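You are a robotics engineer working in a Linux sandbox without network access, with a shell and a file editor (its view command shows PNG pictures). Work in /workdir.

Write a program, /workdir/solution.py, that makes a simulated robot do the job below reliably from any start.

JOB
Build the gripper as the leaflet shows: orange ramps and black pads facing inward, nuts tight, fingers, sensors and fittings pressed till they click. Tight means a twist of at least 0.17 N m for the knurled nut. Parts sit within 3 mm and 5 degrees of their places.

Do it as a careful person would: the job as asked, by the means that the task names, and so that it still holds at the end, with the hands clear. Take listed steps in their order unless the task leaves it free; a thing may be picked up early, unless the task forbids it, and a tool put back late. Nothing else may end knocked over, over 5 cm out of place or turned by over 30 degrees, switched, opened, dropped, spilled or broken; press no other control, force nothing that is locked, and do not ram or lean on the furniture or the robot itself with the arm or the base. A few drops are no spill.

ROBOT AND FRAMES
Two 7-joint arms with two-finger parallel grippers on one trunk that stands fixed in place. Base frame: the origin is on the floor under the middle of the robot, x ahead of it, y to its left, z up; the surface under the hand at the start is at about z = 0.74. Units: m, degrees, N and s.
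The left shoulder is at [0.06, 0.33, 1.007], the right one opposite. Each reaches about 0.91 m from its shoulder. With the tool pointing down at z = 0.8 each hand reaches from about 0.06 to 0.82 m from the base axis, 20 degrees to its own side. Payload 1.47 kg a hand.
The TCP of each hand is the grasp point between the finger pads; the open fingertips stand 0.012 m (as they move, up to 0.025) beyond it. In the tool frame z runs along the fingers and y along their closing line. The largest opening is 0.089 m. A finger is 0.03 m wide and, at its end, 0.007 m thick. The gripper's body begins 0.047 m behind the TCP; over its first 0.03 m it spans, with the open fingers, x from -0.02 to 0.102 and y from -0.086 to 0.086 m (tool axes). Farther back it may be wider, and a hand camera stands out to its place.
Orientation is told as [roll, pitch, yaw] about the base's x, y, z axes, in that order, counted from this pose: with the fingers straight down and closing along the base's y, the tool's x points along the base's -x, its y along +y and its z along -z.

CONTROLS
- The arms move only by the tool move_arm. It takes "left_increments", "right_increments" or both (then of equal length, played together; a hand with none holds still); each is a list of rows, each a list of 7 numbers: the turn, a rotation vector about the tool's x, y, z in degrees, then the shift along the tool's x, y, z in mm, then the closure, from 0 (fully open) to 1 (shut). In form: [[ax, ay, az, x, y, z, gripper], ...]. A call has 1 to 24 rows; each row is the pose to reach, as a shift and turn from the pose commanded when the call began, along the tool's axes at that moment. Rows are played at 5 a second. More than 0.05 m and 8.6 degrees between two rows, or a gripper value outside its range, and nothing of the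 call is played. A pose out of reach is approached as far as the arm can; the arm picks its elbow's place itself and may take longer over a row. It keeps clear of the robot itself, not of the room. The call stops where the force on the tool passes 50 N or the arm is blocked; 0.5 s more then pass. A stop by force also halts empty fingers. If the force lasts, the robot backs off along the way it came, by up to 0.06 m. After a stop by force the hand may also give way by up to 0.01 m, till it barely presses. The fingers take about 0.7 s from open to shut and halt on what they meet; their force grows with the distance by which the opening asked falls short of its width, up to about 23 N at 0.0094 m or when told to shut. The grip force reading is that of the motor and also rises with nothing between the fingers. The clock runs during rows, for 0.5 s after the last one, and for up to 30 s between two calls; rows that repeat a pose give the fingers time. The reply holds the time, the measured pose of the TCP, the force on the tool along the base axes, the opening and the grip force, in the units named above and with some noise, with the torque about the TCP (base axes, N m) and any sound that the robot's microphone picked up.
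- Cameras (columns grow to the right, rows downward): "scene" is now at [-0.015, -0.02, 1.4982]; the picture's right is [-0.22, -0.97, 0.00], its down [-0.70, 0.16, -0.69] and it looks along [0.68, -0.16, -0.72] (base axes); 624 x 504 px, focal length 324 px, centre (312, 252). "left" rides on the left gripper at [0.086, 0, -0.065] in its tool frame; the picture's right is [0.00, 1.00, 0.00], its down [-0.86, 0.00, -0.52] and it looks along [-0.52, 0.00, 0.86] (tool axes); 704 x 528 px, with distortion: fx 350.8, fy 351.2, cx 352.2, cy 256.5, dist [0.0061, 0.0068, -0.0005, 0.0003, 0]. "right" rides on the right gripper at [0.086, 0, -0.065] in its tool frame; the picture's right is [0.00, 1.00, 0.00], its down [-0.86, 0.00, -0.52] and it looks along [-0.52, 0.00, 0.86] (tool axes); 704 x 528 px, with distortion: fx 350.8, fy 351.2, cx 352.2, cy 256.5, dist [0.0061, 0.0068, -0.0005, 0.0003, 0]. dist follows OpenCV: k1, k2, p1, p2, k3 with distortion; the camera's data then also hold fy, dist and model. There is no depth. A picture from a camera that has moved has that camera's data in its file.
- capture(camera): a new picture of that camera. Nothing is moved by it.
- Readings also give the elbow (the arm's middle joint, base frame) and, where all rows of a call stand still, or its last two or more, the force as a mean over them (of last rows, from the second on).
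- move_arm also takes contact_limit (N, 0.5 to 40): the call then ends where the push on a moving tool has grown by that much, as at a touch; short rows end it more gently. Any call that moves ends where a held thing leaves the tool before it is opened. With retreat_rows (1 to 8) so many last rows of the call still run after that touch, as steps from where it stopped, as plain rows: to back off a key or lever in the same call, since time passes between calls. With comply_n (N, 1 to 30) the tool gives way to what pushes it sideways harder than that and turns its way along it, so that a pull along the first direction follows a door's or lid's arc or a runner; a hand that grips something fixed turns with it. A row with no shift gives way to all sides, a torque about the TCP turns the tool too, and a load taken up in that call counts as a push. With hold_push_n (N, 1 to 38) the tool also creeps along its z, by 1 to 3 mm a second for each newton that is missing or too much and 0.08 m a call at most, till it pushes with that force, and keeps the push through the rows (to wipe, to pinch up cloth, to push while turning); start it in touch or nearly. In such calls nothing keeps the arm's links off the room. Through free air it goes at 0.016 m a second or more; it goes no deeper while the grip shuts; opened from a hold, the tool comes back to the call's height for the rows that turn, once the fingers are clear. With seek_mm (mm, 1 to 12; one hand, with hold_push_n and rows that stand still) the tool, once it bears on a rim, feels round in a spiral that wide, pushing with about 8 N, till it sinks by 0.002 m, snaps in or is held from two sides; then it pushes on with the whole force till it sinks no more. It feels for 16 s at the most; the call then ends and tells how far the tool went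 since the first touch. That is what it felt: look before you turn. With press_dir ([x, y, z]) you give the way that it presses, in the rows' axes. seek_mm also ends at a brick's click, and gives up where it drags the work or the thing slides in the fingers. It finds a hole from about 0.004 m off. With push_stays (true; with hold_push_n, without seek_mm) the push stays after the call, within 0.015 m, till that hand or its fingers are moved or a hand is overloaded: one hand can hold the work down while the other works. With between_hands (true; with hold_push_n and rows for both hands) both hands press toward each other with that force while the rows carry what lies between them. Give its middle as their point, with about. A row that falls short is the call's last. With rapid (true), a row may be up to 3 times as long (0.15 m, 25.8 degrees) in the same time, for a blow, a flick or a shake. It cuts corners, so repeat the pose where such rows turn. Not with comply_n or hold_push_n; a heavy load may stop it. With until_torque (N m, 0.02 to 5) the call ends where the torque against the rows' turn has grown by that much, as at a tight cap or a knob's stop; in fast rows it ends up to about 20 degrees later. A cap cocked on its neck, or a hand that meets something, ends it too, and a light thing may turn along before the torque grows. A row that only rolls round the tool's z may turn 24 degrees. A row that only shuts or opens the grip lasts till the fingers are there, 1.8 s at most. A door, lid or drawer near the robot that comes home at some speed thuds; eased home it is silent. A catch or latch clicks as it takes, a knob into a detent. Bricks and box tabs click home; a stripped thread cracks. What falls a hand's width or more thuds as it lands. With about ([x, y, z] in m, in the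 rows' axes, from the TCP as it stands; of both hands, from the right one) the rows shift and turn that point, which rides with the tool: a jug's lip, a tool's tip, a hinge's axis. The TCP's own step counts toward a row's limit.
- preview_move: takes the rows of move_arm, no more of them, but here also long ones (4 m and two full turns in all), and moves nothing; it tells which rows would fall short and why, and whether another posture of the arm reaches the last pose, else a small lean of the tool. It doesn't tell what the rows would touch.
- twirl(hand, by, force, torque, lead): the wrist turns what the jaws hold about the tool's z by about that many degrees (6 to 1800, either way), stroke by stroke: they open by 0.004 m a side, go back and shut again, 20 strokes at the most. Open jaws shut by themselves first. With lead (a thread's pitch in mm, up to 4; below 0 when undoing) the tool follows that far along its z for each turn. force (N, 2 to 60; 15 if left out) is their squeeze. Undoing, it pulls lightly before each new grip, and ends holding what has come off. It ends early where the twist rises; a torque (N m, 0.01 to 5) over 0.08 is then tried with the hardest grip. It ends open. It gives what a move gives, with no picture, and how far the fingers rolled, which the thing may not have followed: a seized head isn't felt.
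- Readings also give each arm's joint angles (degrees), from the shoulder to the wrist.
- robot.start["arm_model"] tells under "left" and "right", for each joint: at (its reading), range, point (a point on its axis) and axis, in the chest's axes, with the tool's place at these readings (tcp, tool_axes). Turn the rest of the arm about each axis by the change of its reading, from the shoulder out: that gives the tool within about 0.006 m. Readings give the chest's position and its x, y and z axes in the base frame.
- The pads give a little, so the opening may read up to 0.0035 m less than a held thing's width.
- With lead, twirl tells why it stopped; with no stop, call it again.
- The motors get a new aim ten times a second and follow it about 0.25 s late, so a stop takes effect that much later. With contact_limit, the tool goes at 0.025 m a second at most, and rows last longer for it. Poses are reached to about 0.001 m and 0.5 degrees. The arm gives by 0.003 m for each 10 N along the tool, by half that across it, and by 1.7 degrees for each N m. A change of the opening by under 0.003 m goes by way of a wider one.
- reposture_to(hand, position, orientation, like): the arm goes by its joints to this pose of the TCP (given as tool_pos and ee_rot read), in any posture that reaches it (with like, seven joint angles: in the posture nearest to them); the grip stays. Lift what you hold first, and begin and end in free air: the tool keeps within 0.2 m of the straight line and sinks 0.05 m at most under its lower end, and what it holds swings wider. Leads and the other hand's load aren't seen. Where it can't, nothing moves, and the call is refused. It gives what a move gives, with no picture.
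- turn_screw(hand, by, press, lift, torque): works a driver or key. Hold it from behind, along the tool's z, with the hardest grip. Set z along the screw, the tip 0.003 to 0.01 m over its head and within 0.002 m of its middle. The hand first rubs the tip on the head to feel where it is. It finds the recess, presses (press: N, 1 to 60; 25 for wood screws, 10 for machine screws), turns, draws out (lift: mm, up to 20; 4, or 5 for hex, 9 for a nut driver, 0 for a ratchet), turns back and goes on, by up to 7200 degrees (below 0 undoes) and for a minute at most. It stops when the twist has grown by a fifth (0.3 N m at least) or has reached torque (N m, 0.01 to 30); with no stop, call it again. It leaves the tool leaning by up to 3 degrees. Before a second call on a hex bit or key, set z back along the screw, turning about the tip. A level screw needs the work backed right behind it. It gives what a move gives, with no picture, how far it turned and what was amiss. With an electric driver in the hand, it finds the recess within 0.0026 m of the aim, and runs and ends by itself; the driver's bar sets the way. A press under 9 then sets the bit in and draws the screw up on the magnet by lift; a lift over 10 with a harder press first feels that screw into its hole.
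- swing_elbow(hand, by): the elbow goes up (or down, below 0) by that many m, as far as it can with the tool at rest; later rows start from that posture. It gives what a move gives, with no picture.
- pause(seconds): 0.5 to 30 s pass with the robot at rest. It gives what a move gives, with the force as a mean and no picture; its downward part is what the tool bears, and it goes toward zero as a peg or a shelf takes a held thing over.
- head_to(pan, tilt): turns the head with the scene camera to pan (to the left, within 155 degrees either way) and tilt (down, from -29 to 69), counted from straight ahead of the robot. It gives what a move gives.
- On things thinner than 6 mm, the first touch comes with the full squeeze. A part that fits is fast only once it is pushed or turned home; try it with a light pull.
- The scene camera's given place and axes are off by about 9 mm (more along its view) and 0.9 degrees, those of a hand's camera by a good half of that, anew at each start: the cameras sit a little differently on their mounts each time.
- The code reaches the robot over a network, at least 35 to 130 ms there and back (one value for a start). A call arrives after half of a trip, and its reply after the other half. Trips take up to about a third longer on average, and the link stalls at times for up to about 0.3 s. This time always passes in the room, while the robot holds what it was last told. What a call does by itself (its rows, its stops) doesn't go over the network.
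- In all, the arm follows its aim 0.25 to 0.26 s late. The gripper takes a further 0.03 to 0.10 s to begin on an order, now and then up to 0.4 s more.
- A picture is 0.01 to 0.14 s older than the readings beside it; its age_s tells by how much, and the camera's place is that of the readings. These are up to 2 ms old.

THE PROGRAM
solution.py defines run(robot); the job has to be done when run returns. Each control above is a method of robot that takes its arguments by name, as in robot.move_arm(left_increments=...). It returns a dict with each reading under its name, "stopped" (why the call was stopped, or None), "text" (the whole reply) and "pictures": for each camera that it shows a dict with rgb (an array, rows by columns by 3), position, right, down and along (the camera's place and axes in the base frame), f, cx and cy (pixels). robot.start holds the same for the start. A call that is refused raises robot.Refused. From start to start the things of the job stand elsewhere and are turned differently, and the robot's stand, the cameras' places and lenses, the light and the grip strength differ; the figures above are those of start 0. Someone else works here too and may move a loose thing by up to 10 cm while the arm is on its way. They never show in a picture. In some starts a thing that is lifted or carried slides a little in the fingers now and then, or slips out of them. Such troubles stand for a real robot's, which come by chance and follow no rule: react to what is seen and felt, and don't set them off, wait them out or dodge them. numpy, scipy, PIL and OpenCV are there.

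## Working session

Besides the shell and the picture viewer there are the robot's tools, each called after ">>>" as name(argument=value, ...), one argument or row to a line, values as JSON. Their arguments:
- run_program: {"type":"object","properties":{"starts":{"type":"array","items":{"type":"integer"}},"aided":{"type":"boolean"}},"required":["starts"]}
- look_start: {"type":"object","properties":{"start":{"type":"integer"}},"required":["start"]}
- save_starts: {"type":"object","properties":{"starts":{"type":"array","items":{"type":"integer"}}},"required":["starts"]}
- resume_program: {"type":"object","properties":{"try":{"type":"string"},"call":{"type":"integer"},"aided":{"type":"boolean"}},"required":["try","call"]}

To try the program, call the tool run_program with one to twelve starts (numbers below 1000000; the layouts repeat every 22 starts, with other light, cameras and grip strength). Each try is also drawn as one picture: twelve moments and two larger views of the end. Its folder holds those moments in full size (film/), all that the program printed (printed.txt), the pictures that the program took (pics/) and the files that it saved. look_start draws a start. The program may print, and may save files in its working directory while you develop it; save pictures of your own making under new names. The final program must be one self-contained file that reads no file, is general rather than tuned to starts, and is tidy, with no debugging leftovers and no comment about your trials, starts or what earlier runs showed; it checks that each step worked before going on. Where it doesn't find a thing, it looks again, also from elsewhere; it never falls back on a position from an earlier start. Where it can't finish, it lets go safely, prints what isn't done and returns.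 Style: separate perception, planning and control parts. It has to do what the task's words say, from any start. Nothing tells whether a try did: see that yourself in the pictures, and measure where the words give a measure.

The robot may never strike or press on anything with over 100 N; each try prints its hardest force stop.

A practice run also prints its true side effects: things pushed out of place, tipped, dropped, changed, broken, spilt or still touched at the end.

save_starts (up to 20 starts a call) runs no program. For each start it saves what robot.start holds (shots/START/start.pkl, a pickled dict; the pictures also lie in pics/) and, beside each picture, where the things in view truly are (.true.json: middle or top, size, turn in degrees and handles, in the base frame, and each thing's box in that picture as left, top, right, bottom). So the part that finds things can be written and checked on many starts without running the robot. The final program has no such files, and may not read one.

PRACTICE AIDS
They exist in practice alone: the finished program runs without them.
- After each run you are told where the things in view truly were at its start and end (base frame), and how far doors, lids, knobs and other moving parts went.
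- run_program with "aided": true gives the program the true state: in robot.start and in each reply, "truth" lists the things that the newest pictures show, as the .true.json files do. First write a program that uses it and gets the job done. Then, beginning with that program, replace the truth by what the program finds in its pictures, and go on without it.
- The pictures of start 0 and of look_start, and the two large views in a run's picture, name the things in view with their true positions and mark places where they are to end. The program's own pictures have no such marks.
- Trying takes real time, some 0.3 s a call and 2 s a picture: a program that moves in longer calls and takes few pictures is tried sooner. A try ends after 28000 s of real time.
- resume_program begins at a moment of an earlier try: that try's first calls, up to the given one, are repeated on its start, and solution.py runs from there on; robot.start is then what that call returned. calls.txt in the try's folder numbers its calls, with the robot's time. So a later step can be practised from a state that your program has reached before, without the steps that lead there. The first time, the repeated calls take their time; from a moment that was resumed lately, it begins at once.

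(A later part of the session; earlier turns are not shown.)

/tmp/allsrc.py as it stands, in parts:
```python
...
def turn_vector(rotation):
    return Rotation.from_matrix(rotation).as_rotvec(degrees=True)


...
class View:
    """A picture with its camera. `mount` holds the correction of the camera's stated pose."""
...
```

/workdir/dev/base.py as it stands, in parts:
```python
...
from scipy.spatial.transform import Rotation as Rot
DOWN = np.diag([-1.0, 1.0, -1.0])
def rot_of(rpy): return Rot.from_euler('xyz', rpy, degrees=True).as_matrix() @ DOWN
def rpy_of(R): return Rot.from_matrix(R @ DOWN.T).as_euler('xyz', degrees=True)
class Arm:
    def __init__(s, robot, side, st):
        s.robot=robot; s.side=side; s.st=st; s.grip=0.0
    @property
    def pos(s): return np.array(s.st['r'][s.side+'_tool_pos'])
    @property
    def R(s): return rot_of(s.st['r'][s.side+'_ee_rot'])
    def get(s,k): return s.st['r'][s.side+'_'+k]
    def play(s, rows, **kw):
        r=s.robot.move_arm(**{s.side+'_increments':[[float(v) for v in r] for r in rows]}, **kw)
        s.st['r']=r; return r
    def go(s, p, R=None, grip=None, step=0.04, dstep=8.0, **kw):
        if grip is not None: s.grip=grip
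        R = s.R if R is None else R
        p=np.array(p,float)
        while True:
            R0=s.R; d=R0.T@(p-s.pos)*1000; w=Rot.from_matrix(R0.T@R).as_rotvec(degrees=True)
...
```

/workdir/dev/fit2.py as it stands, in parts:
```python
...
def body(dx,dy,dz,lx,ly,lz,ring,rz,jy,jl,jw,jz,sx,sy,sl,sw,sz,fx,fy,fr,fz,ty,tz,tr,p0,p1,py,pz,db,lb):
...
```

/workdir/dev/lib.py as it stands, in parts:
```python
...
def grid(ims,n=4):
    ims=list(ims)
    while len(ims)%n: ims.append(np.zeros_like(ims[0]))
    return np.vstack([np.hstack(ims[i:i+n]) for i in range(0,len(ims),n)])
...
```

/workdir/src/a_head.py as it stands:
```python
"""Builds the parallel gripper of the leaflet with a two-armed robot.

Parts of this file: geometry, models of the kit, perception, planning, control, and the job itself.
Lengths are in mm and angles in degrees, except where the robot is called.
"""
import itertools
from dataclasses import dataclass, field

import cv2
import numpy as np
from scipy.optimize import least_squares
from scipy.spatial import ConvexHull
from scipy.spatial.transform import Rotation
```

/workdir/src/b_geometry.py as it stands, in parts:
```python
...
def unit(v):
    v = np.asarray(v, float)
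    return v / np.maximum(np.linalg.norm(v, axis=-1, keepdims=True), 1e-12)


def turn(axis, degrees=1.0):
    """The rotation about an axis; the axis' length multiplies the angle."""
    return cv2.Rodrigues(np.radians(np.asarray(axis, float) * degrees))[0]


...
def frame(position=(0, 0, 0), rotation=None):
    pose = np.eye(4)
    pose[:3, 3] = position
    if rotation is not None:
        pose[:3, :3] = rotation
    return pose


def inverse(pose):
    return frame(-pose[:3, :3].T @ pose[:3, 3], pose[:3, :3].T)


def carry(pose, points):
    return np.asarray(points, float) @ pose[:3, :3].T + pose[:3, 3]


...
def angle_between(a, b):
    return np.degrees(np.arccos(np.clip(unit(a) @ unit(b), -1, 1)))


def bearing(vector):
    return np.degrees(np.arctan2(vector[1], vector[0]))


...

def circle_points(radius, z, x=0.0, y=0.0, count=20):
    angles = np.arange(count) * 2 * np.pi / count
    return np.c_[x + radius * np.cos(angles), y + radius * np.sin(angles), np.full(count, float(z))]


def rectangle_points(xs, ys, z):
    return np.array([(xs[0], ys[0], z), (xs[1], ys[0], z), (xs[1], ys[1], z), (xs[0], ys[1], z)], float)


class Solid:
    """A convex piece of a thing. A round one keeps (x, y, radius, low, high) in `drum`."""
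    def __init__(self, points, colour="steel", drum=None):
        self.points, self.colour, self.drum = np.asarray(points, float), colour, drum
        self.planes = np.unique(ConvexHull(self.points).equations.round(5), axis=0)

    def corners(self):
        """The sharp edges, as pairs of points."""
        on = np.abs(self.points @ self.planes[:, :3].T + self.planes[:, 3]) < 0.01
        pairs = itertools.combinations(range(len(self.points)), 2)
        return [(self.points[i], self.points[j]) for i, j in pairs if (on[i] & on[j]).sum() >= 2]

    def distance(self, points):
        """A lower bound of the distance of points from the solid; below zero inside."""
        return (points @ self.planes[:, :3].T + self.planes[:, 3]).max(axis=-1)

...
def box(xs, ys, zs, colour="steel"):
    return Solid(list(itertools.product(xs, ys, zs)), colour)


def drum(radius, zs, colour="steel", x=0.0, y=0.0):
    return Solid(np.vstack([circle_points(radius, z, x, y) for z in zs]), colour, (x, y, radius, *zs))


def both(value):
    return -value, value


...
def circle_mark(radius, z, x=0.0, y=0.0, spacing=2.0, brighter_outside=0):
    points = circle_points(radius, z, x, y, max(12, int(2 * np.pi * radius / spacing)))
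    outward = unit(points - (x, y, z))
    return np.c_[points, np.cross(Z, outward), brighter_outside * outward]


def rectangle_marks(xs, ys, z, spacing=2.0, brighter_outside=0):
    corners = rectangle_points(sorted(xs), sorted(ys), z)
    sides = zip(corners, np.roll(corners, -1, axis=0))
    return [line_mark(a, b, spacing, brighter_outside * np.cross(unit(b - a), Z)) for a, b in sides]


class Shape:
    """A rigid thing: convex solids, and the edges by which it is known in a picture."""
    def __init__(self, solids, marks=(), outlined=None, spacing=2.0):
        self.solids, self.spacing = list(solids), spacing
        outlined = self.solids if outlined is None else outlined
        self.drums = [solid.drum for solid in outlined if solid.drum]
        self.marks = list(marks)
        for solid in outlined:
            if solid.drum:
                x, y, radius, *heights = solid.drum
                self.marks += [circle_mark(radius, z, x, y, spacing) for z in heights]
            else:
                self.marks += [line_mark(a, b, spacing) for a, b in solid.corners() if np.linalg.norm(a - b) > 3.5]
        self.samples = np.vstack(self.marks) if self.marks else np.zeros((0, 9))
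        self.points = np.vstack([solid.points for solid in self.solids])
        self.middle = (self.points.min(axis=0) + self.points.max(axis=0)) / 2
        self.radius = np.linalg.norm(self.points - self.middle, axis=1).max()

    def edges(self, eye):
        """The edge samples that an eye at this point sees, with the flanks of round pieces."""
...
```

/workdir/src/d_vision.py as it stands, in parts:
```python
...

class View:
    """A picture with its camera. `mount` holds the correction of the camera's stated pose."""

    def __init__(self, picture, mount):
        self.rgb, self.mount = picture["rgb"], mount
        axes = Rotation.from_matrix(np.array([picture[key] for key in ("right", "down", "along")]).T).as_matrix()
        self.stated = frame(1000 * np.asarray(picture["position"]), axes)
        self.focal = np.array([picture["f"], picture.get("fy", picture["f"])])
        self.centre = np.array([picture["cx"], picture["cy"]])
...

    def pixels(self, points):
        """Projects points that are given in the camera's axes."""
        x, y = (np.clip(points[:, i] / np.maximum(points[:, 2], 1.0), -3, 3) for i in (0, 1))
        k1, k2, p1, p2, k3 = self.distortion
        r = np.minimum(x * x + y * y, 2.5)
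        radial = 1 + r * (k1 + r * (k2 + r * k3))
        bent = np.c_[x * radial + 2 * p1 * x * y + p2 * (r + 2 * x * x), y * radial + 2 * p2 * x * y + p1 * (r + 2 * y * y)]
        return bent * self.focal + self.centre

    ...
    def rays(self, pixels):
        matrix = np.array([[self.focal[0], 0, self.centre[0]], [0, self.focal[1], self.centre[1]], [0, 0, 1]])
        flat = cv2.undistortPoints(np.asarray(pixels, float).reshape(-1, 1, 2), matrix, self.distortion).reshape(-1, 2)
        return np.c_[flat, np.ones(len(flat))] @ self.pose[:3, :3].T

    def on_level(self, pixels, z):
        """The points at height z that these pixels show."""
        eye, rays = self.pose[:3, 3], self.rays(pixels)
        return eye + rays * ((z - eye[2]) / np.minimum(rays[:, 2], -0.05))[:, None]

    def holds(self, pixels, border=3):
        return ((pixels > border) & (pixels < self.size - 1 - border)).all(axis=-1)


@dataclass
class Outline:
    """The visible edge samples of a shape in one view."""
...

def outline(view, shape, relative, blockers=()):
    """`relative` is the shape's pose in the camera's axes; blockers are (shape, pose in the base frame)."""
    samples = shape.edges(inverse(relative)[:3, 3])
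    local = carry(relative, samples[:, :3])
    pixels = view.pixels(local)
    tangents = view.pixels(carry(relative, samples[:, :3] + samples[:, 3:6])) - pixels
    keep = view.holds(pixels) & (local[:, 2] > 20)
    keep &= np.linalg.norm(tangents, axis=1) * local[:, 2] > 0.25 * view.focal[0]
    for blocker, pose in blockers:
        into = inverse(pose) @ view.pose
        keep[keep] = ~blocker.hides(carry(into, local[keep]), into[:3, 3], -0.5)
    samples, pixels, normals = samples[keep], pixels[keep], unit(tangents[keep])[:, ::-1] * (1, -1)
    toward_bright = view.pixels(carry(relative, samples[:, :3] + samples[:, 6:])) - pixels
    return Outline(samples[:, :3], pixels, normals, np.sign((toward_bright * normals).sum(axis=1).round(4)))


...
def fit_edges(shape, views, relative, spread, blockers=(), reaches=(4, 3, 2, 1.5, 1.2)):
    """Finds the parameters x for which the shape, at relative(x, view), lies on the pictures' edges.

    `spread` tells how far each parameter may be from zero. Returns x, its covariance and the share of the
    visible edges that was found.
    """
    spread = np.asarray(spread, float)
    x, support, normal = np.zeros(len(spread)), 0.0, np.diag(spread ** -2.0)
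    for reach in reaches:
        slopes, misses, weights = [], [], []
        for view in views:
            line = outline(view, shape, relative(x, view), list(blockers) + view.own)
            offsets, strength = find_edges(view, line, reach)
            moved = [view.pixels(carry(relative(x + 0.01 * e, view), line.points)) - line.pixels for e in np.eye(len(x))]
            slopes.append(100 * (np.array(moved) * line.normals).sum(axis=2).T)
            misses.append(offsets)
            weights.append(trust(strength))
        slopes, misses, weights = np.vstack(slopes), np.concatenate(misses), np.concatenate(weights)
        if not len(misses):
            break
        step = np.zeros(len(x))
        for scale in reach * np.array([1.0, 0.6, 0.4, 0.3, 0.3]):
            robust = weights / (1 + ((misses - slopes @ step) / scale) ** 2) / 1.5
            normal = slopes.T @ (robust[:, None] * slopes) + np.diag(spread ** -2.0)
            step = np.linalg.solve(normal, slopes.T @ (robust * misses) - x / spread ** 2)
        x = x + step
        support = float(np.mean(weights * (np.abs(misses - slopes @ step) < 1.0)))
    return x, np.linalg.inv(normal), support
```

View /workdir/v/a.png

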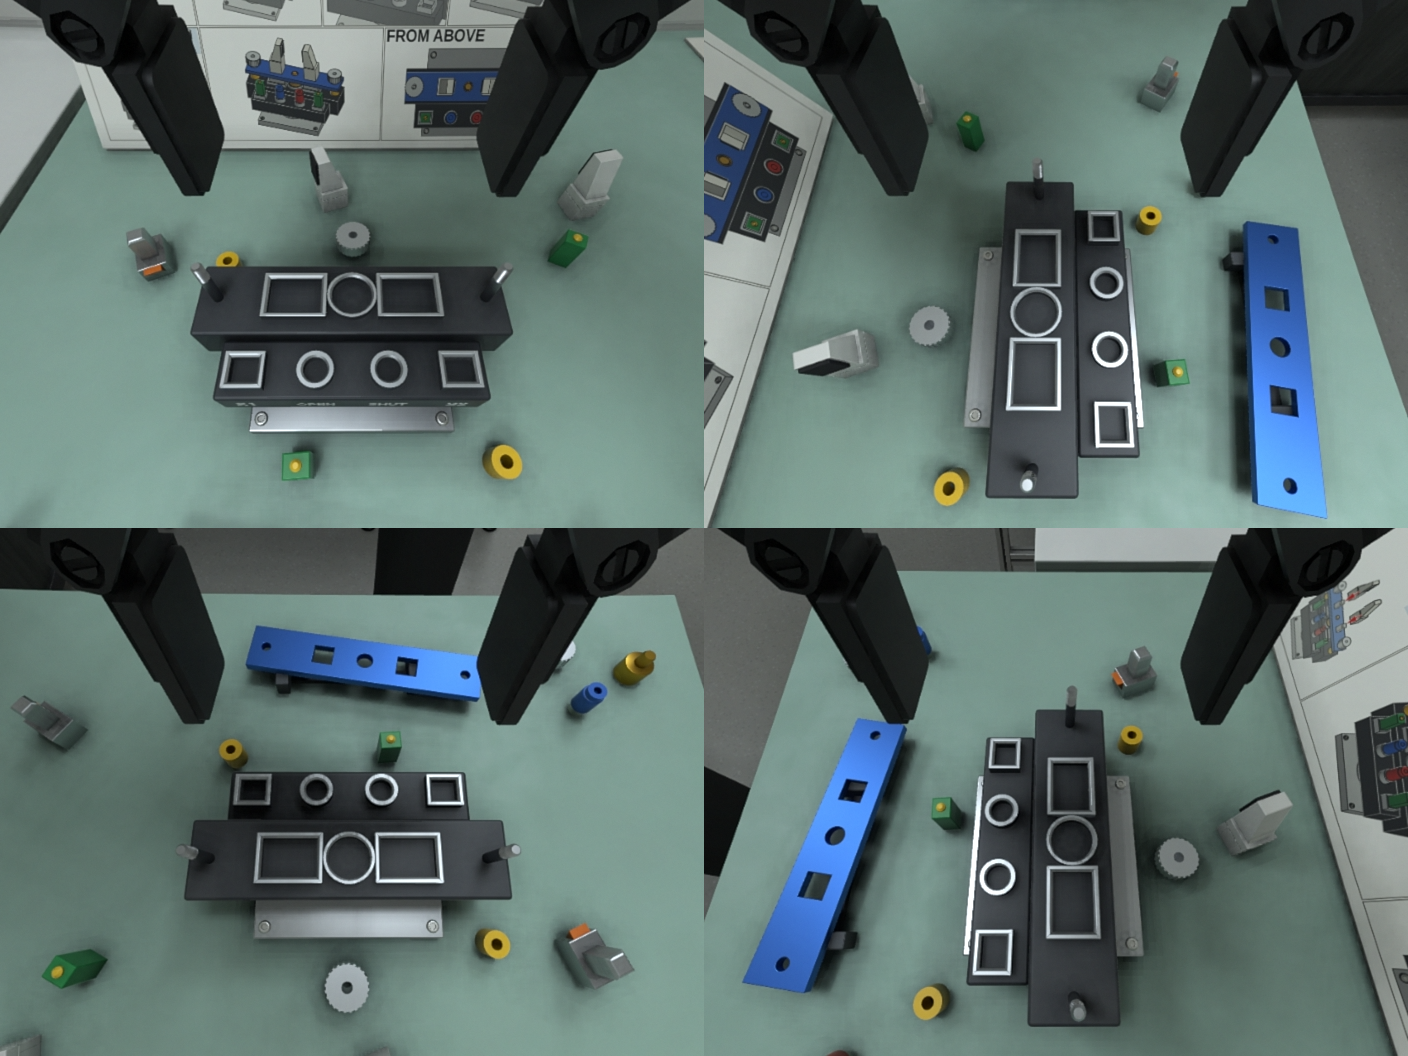

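View /workdir/v/all0.png

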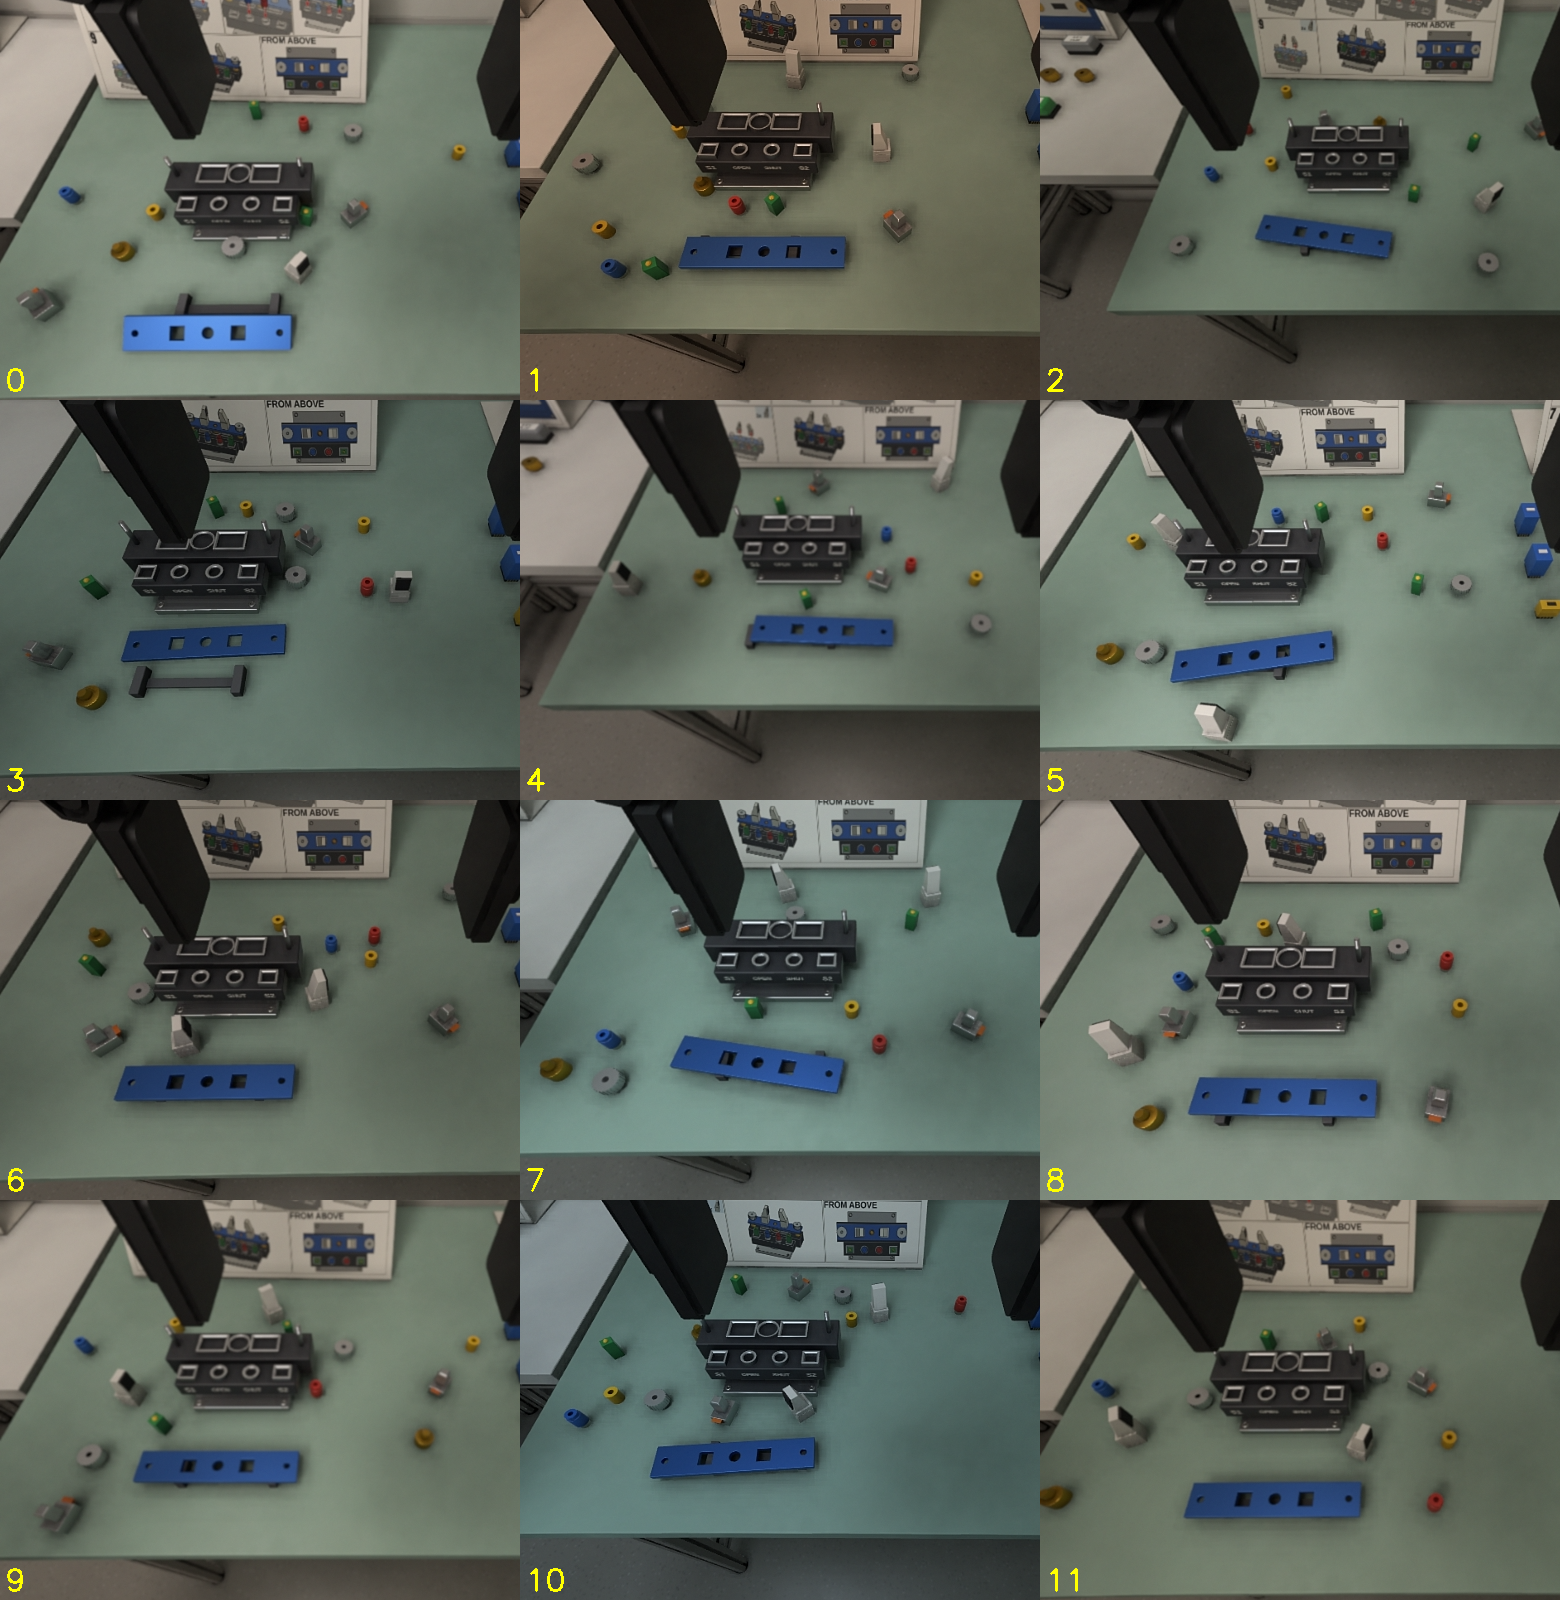

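```bash
cd /workdir; cat > /tmp/t.py <<'E'
exec(open('/workdir/dev/lib.py').read())
sys.path.insert(0,'dev')
from base import rot_of
class M: correction=np.eye(4)
log=[e for f in ('007',) for e in pickle.load(open(f'runs/{f}_start7/log.pkl','rb'))]
A=[];b=[];A2=[];b2=[]
for e in log:
    if e['side']!='right': continue
    v=View(e['pic'],M);R=rot_of(e['r']['right_ee_rot']);t=np.array(e['r']['right_tool_pos'])*1000
    A.append(np.c_[R,np.eye(3)]);b.append(v.stated[:3,3]-t)
    Rm=Rotation.from_euler('xyz',[-31.15,0,90],degrees=True).as_matrix()
    A2.append(np.c_[R,np.eye(3)]);b2.append(turn_vector(v.stated[:3,:3]@(R@Rm).T))
np.set_printoptions(precision=3)
for A,b in((A,b),(A2,b2)):
    A=np.vstack(A);b=np.concatenate(b);s=np.linalg.lstsq(A,b)[0];print('\n',s,(A@s-b).reshape(-1,3).std(0))
print({k:v for k,v in log[3]['r'].items() if k!='truth'}); print({k:v for k,v in log[3]['pic'].items() if k!='rgb'})
print(pickle.load(open('dev/cal7b.pkl','rb')))
d=pickle.load(open('shots/17/start.pkl','rb'));print({k:v for k,v in d.items() if k not in('pictures','truth','text')})
E
python /tmp/t.py; cat runs/007_start7/calls.txt | head -12
```

```text
 [ 86.312  -0.033 -64.569  -0.56   -0.508   0.434] [0.133 0.129 0.15 ]

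 [ 0.003  0.011  0.015 -0.038  0.053  0.047] [0.03  0.029 0.035]
{'stopped': None, 'time': 24.9, 'left_tool_pos': [0.3504, 0.5001, 1.0491], 'left_ee_rot': [0.0, 0.0, 0.0], 'left_ft_force': [0.3, 1.1, -0.3], 'left_mean force': [-0.03, 0.03, 0.16], 'left_moment': [-0.03, 0.02, -0.03], 'left_grip_width': 0.0888, 'left_grip_force': 0.1, 'left_joint angles': [50.7, -59.0, -49.4, 125.9, -41.2, 98.6, -167.8], 'left_elbow': [-0.0581, 0.536, 1.1881], 'right_tool_pos': [0.6202, -0.1702, 0.896], 'right_ee_rot': [-0.1, 10.0, -89.8], 'right_ft_force': [0.7, -0.3, -0.1], 'right_mean force': [0.1, 0.08, -0.19], 'right_moment': [0.01, -0.06, 0.02], 'right_grip_width': 0.0889, 'right_grip_force': 0.0, 'right_joint angles': [143.1, -41.7, -116.6, 97.1, -31.0, 61.6, -56.8], 'right_elbow': [0.2592, -0.4202, 1.2107], 'chest position': [0.0001, -0.0001, 1.007], 'chest axes': [[1.0, 0.0, 0.0], [0.0, 1.0, 0.0], [0.0, 0.0, 1.0]], 'head pan, tilt': [-8.7, 50.2]}
{'position': array([ 0.62 , -0.097,  0.975]), 'right': array([ 1.   ,  0.004, -0.003]), 'down': array([ 0.005, -0.932,  0.362]), 'along': array([-0.001, -0.362, -0.932]), 'f': 350.8, 'cx': 352.2, 'cy': 256.5, 'fy': 351.2, 'dist': array([ 0.006,  0.007, -0.001,  0.   ,  0.   ]), 'model': 'radial', 'age_s': 0.031}
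(array([[ 1.   ,  0.003, -0.001, -0.147],
       [-0.003,  1.   ,  0.001, -1.572],
       [ 0.001, -0.001,  1.   , -8.39 ],
       [ 0.   ,  0.   ,  0.   ,  1.   ]]), array([[   1.   ,   -0.001,    0.   ,  629.262],
       [   0.001,    1.   ,    0.   , -140.882],
       [  -0.   ,   -0.   ,    1.   ,  739.779],
       [   0.   ,    0.   ,    0.   ,    1.   ]]))
{'stopped': None, 'time': 0.0, 'left_tool_pos': [0.3954, 0.2402, 1.0578], 'left_ee_rot': [0.0, -0.1, 0.0], 'left_ft_force': [0.2, -0.4, 0.0], 'left_moment': [-0.02, 0.0, 0.04], 'left_grip_width': 0.0887, 'left_grip_force': 0.0, 'left_joint angles': [81.8, -44.0, -46.4, 124.8, -30.3, 89.0, -134.7], 'left_elbow': [0.0713, 0.5124, 1.2424], 'right_tool_pos': [0.3983, -0.5444, 1.1227], 'right_ee_rot': [0.0, 0.0, 0.0], 'right_ft_force': [0.4, -0.7, 0.0], 'right_moment': [-0.01, 0.0, -0.01], 'right_grip_width': 0.0888, 'right_grip_force': 0.0, 'right_joint angles': [-47.1, -14.5, 12.3, 106.1, 3.1, 88.1, 144.7], 'right_elbow': [0.049, -0.3034, 1.3045], 'chest position': [-0.0001, 0.0, 1.0071], 'chest axes': [[1.0, 0.0, 0.0], [0.0, 1.0, 0.0], [0.0, 0.0, 1.0]], 'head pan, tilt': [0.1, 44.1], 'arm_model': {'left': {'at': [81.79, -43.98, -46.37, 124.76, -30.26, 89.0, -134.66], 'range': [[-175.0, 175.0], [-116.0, 118.0], [-175.0, 175.0], [-3.0, 181.0], [-175.0, 175.0], [-95.0, 178.0], [-175.0, 175.0]], 'point': [[0.06, 0.33, 0.0], [0.06, 0.33, 0.0], [0.0309, 0.5314, 0.2108], [0.0723, 0.511, 0.236], [0.3416, 0.2942, 0.2973], [0.3416, 0.2942, 0.2973], [0.3953, 0.2403, 0.2004]], 'axis': [[0.0, 0.0, -1.0], [0.9897, 0.1428, 0.0], [0.0992, -0.6873, -0.7196], [0.6085, 0.614, -0.5026], [-0.7034, 0.7107, 0.0166], [0.7108, 0.7034, 0.0015], [-0.0017, -0.0004, 1.0]], 'slides': [False, False, False, False, False, False, False], 'tcp': [0.3955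, 0.2403, 0.0506], 'tool_axes': [[-1.0, -0.0008, -0.0017], [-0.0008, 1.0, 0.0004], [0.0017, 0.0004, -1.0]]}, 'right': {'at': [-47.11, -14.5, 12.35, 106.09, 3.09, 88.08, 144.74], 'range': [[-175.0, 175.0], [-116.0, 118.0], [-175.0, 175.0], [-3.0, 181.0], [-175.0, 175.0], [-95.0, 178.0], [-175.0, 175.0]], 'point': [[0.06, -0.33, 0.0], [0.06, -0.33, 0.0], [0.0101, -0.2762, 0.2837], [0.0521, -0.305, 0.2965], [0.3361, -0.5006, 0.3625], [0.3361, -0.5006, 0.3625], [0.3982, -0.5445, 0.2655]], 'axis': [[0.0, 0.0, 1.0], [0.7326, 0.6806, 0.0], [-0.1705, 0.1835, 0.9681], [0.5748, 0.8165, -0.0535], [0.8162, -0.5768, -0.0332], [0.5771, 0.8167, 0.0002], [0.0003, 0.0001, -1.0]], 'slides': [False, False, False, False, False, False, False], 'tcp': [0.3983, -0.5445, 0.1157], 'tool_axes': [[-1.0, -0.0001, -0.0003], [-0.0001, 1.0, 0.0001], [0.0003, 0.0001, -1.0]]}}}
1 2.8 s move_arm
2 4.1 s move_arm
3 5.1 s move_arm
4 8.8 s move_arm
5 13.0 s move_arm
6 13.9 s move_arm
7 15.1 s pause
8 15.2 s capture
9 16.8 s move_arm
10 18.0 s pause
11 18.1 s capture
12 20.5 s move_arm
```

```bash
cd /workdir; python - <<'E'
import re
s=open('src/b_geometry.py').read()
s=s.replace('''def circle_points(''','''DOWN = np.diag([-1.0, 1.0, -1.0])


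def attitude(yaw, lean=(0, 0, 0)):
    """The tool's rotation: fingers down, turned by yaw, then leant by a level rotation vector."""
    return turn(lean) @ turn(Z, yaw) @ DOWN


def lean_of(axis):
    """The level rotation vector that takes the vertical to this axis."""
    return unit(np.cross(Z, axis)) * angle_between(Z, axis)


def yaw_and_lean(rotation):
    lean = lean_of(-rotation[:, 2])
    return bearing(-(turn(lean, -1) @ rotation)[:, 0]), lean


def circle_points(''',1)
s=s.replace('''        self.middle = (self.points''','''        self.wires = np.vstack([solid.wires() for solid in self.solids])
        self.middle = (self.points''',1)
s=s.replace('''    def distance(self, points):
        """A lower''','''    def wires(self, spacing=2.5):
        """Points along the edges."""
        lines = [np.linspace(a, b, 2 + int(np.linalg.norm(a - b) / spacing))[1:-1] for a, b in self.corners()]
        return np.vstack([self.points] + lines)

    def distance(self, points):
        """A lower''',1)
s=s.replace('''        pairs = itertools.combinations(range(len(self.points)), 2)
        return [(self.points[i], self.points[j]) for i, j in pairs if (on[i] & on[j]).sum() >= 2]''','''        shared = np.triu(on.astype(int) @ on.T.astype(int), 1)
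        return [(self.points[i], self.points[j]) for i, j in np.argwhere(shared >= 2)]''',1)
s=s.replace('''self.planes = np.unique(ConvexHull(self.points).equations.round(5), axis=0)''','''planes = ConvexHull(self.points).equations
        repeated = np.tril(planes[:, :3] @ planes[:, :3].T > 0.99999, -1).any(axis=1)
        self.planes = planes[~repeated]''',1)
open('src/b_geometry.py','w').write(s)
s=open('src/a_head.py').read()
s=s.replace("import itertools\n","import functools\nimport itertools\n")
open('src/a_head.py','w').write(s)
E
cat > src/c_models.py <<'E'


# ======================================================================================================================
# Models of the kit and of the hand
# ======================================================================================================================

STUD_Y, JAW_Y, FITTING_Y, SENSOR_Y, SOCKET_X = 76.0, 32.0, 19.0, 56.0, -40.0
DECK, LEDGE, BAR_LEVEL, BAR_TOP, STUD_TOP = 52.0, 44.0, 68.0, 74.0, 86.0
FULL_OPENING = 88.9


def body_shape():
    """The gripper body. Its origin is on the table under the piston; the sockets' ledge lies toward -x."""
    solids = [box((-64.5, 44.5), both(60), (0, 10.5)), drum(32, (10.5, 24), "black", x=-10),
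              box(both(22), both(88), (24, DECK), "black"), box((-54, -22), both(72), (24, LEDGE), "black"),
              drum(13.8, (DECK, 57))]
    marks = [circle_mark(13.82, 57, brighter_outside=-1)]
    for side in (-1, 1):
        pocket, socket = side * JAW_Y + np.array(both(17.76)), side * SENSOR_Y + np.array(both(10.4))
        across = SOCKET_X + np.array(both(9.44))
        marks += rectangle_marks(both(13.46), pocket, 57, 2.5, -1) + rectangle_marks(across, socket, 51, 2.5, -1)
        marks.append(circle_mark(9.57, 51, SOCKET_X, side * FITTING_Y, brighter_outside=-1))
        solids += [box(both(13.46), pocket, (DECK, 57)), box(across, socket, (LEDGE, 51)),
                   drum(9.57, (LEDGE, 51), x=SOCKET_X, y=side * FITTING_Y), drum(3, (DECK, STUD_TOP), y=side * STUD_Y)]
    return Shape(solids, marks, outlined=[])


def piston_shape():
    return Shape([drum(10.8, (0, 14), "brass"), drum(5, (14, 22.8), "brass")])


def jaw_shape():
    """The ramp points along +x."""
    ramp = box((14, 19.6), both(6), (8, 16), "orange")
    tip = Solid(np.vstack([rectangle_points(both(6), both(6), 35), rectangle_points(both(4.35), both(4.35), 37)]))
    return Shape([box(both(14), both(10), (0, 16)), box(both(6), both(6), (16, 35)), tip, ramp])


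def bush_shape():
    return Shape([drum(8, (0, 16), "yellow")], [circle_mark(3.33, z, brighter_outside=1) for z in (0, 16)])


def bar_shape():
    """Its length lies along y."""
    marks = [circle_mark(6.2, 6)]
    for side in (-1, 1):
        marks += [circle_mark(3.65, 6, y=side * STUD_Y)] + rectangle_marks(both(7.7), side * JAW_Y + np.array(both(7.7)), 6)
    return Shape([box(both(18), both(88), (0, 6), "blue")], marks, spacing=4)


def nut_shape():
    return Shape([drum(7, (0, 5)), drum(12.5, (5, 16))], [circle_mark(3.25, 16)])


def fitting_shape(colour):
    solids = [drum(6, (0, 7.5)), drum(7.9, (7.5, 21.4), colour), drum(6.7, (21.4, 26), colour)]
    return Shape(solids, [circle_mark(2.85, 26, brighter_outside=1)], outlined=solids[1:])


def sensor_shape():
    """Its wider side lies along y."""
    return Shape([box(both(6), both(7), (0, 27.5), "green"), drum(2.9, (27.5, 28), "yellow")])


def finger_shape():
    """The pad looks along +x."""
    blade = Solid([(x, y, z) for x, z in ((-11, 21.5), (11, 21.5), (11, 52), (2.4, 52)) for y in both(9)], "white")
    return Shape([box(both(11), both(11), (0, 21.5), "white"), blade, box((11, 13), both(8), (32, 51), "black")])


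@dataclass(frozen=True)
class Pinch:
    """Two opposite faces to hold a part by. `axis` is their bearing in the part's frame; None on a round part."""
    axis: float | None
    width: float
    breadth: float
    low: float
    high: float
    tips: float | None = None  # height of the fingertips for fitting the part; None if it can't be fitted so


@dataclass(frozen=True, eq=False)
class Kind:
    name: str
    shape: Shape
    symmetry: int  # how many turns about its axis look alike; 0 for a round part
    pinches: tuple
    count: int


PISTON = Kind("piston", piston_shape(), 0, (Pinch(None, 22, 0, 0, 14, 6.5), Pinch(None, 10, 0, 14, 22.5)), 1)
JAW = Kind("jaw", jaw_shape(), 1, (Pinch(90, 20, 28, 0, 16, 6.5), Pinch(90, 12, 12, 16, 35, 17.5),
                                   Pinch(0, 12, 12, 16, 35, 17.5)), 2)
BUSH = Kind("bush", bush_shape(), 0, (Pinch(None, 16, 0, 0, 16, 3.0),), 2)
BAR = Kind("guide bar", bar_shape(), 2, (Pinch(0, 36, 176, 0, 6, 1.0),), 1)
NUT = Kind("nut", nut_shape(), 0, (Pinch(None, 25, 0, 5, 16, 4.0),), 2)
BLUE_FITTING = Kind("blue fitting", fitting_shape("blue"), 0, (Pinch(None, 16, 0, 7.5, 21.4, 9.0),), 1)
RED_FITTING = Kind("red fitting", fitting_shape("red"), 0, BLUE_FITTING.pinches, 1)
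SENSOR = Kind("sensor", sensor_shape(), 2, (Pinch(90, 14, 12, 0, 27.5, 9.0), Pinch(0, 12, 14, 0, 27.5, 9.0)), 2)
FINGER = Kind("finger", finger_shape(), 1, (Pinch(90, 22, 22, 0, 21.5, 3.0), Pinch(0, 22, 22, 0, 21.5)), 2)
KINDS = (PISTON, JAW, BUSH, BAR, NUT, BLUE_FITTING, RED_FITTING, SENSOR, FINGER)
BODY = body_shape()


@dataclass(frozen=True, eq=False)
class Seat:
    """Where a part belongs, in the body's frame."""
    name: str
    kind: Kind
    pose: np.ndarray
    depth: float  # the part first meets its counterpart this far above the seat
    fixing: str = "lay"


def leaflet_steps():
    """The seats, step by step. Left is the body's +y side."""
    def pair(kind, x, y, z, depth, fixing="lay", facing=0):
        return [Seat(f"{name} {kind.name}", kind, frame((x, side * y, z), turn(Z, -facing * side)), depth, fixing)
                for name, side in (("left", 1), ("right", -1))]

    return [[Seat("piston", PISTON, frame((0, 0, DECK)), 5)],
            pair(JAW, 0, JAW_Y, DECK, 7, facing=90),
            pair(BUSH, 0, STUD_Y, DECK, STUD_TOP - DECK),
            [Seat("guide bar", BAR, frame((0, 0, BAR_LEVEL)), 21)],
            pair(NUT, 0, STUD_Y, BAR_TOP, STUD_TOP - BAR_TOP, "screw"),
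            [Seat(kind.name, kind, frame((SOCKET_X, side * FITTING_Y, LEDGE)), 7, "click")
             for kind, side in ((BLUE_FITTING, 1), (RED_FITTING, -1))],
            pair(SENSOR, SOCKET_X, SENSOR_Y, LEDGE, 7, "click"),
            pair(FINGER, 0, JAW_Y, BAR_TOP, 15, "click", facing=90)]


def fingertip(opening):
    """How far the fingertips stand beyond the TCP: the fingers swing on links 55 mm long."""
    return np.sqrt(55.0 ** 2 - (opening / 2 - 9) ** 2) - 30.04


@functools.lru_cache(maxsize=None)
def hand_shape(opening):
    """The gripper with its camera, in the tool's frame. The two pads come first."""
    tip, half = fingertip(opening), opening / 2
    pad = [(x, y, z) for y in (half, half + 7) for x, z in
           ((-15, tip - 38), (15, tip - 38), (-15, tip - 2), (15, tip - 2), (-13, tip), (13, tip))]
    back = box(both(10), (half + 6, half + 13), (tip - 45, tip - 8)).points
    links = [(x, y, z) for x in both(13) for y, z in
             ((half + 1, tip - 38), (half + 16, tip - 38), (half + 28, tip - 55), (max(half + 42, 55), -60), (10, -50), (10, -68))]
    solids = [Solid(np.array(points) * (1, side, 1), "black") for points in (pad, back, links) for side in (-1, 1)]
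    palm = Solid(np.vstack([rectangle_points(both(25), both(54), -47), rectangle_points(both(38), both(54), -120)]))
    solids += [palm, box((25, 110), both(22), (-100, -52)), box((-57, -25), both(16), (-125, -76)), drum(50, (-290, -120))]
    return Shape(solids, outlined=[])
E
python - <<'E'
s=open('/workdir/src/d_vision.py').read()
a=s.index('class View:');b=s.index('    def pixels(')
s=s[:a]+'''@dataclass(eq=False)
class Mount:
    """Where a hand camera sits, in the tool's frame."""
    seat: np.ndarray


def stated_pose(picture):
    axes = Rotation.from_matrix(np.array([picture[key] for key in ("right", "down", "along")]).T).as_matrix()
    return frame(1000 * np.asarray(picture["position"]), axes)


class View:
    """A hand camera's picture, with the pose and the opening of that hand."""

    def __init__(self, picture, mount, tool, opening):
        self.rgb, self.mount, self.tool = picture["rgb"], mount, tool
        self.hand = hand_shape(round(opening))
        self.focal = np.array([picture["f"], picture.get("fy", picture["f"])])
        self.centre = np.array([picture["cx"], picture["cy"]])
        self.distortion = np.asarray(picture.get("dist", np.zeros(5)), float)
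        self.size = np.array(self.rgb.shape[1::-1])
        self.tones = cv2.GaussianBlur(self.rgb.astype(np.float32), (0, 0), 0.7)
        self.open_sight = np.ones(self.rgb.shape[:2], np.uint8)
        for solid in self.hand.solids[:6]:
            self.paint(self.open_sight, solid, inverse(mount.seat), 0)
        self.open_sight = cv2.erode(self.open_sight, np.ones((5, 5), np.uint8)) > 0

    @property
    def pose(self):
        return self.tool @ self.mount.seat

    @property
    def eye(self):
        return self.pose[:3, 3]

    def paint(self, canvas, solid, relative, value, corner=(0, 0)):
        """Fills the solid's silhouette; `relative` is its pose in the camera's axes."""
        pixels = (self.pixels(carry(relative, solid.points)) - corner) * 16
        cv2.fillConvexPoly(canvas, cv2.convexHull(pixels.round().astype(np.int32)), value, cv2.LINE_8, 4)

    def shows(self, pixels, border=3):
        """Which pixels lie in the picture and aren't covered by the hand's own fingers."""
        inside = ((pixels > border) & (pixels < self.size - 1 - border)).all(axis=-1)
        return inside & sample(self.open_sight, pixels)

'''+s[b:]
a=s.index('    def holds(');b=s.index('@dataclass\nclass Outline')
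s=s[:a].rstrip()+'''


def sample(image, pixels):
    """The image's values at the nearest pixels."""
    columns, rows = (np.clip(np.rint(pixels[..., i]).astype(int), 0, image.shape[1 - i] - 1) for i in (0, 1))
    return image[rows, columns]


'''+s[b:]
s=s.replace('view.holds(pixels)','view.shows(pixels)').replace('list(blockers) + view.own','blockers')
s=s.replace("eye, rays = self.pose[:3, 3], self.rays(pixels)","eye, rays = self.eye, self.rays(pixels)")
open('/workdir/src/d_vision.py','w').write(s)
E
cat >> dev/lib.py <<'E'
def tool_of(r,side): return frame(1000*np.array(r[side+'_tool_pos']),Rotation.from_euler('xyz',r[side+'_ee_rot'],degrees=True).as_matrix()@DOWN)
def start_view(d,side):
    T=tool_of(d,side);p=d['pictures'][side]
    return View(p,Mount(inverse(T)@stated_pose(p)),T,d[side+'_grip_width']*1000)
E
cat > /tmp/t.py <<'E'
import time;t=time.time()
exec(open('/workdir/dev/lib.py').read())
print(time.time()-t)
log=pickle.load(open('runs/005_start7/log.pkl','rb'))
C,P=pickle.load(open('dev/cal7b.pkl','rb'))
ims=[]
for e in log:
    if e['tag']!='self': continue
    T=tool_of(e['r'],'right');v=View(e['pic'],Mount(inverse(T)@stated_pose(e['pic'])@C),T,e['r']['right_grip_width']*1000)
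    im=(255*(v.rgb[...,::-1]/255.)**.5).astype('u1').copy()
    cs,_=cv2.findContours(v.open_sight.astype('u1'),cv2.RETR_LIST,cv2.CHAIN_APPROX_NONE);cv2.drawContours(im,cs,-1,(255,0,255));ims.append(im[::-1,::-1][:330])
cv2.imwrite('v/a.png',grid(ims,2))
print([len(k.shape.wires) for k in KINDS],len(BODY.wires),len(hand_shape(30).wires))
E
python /tmp/t.py
```

```text
0.45007896423339844
[280, 260, 200, 352, 240, 300, 300, 128, 272] 2740 3380
```

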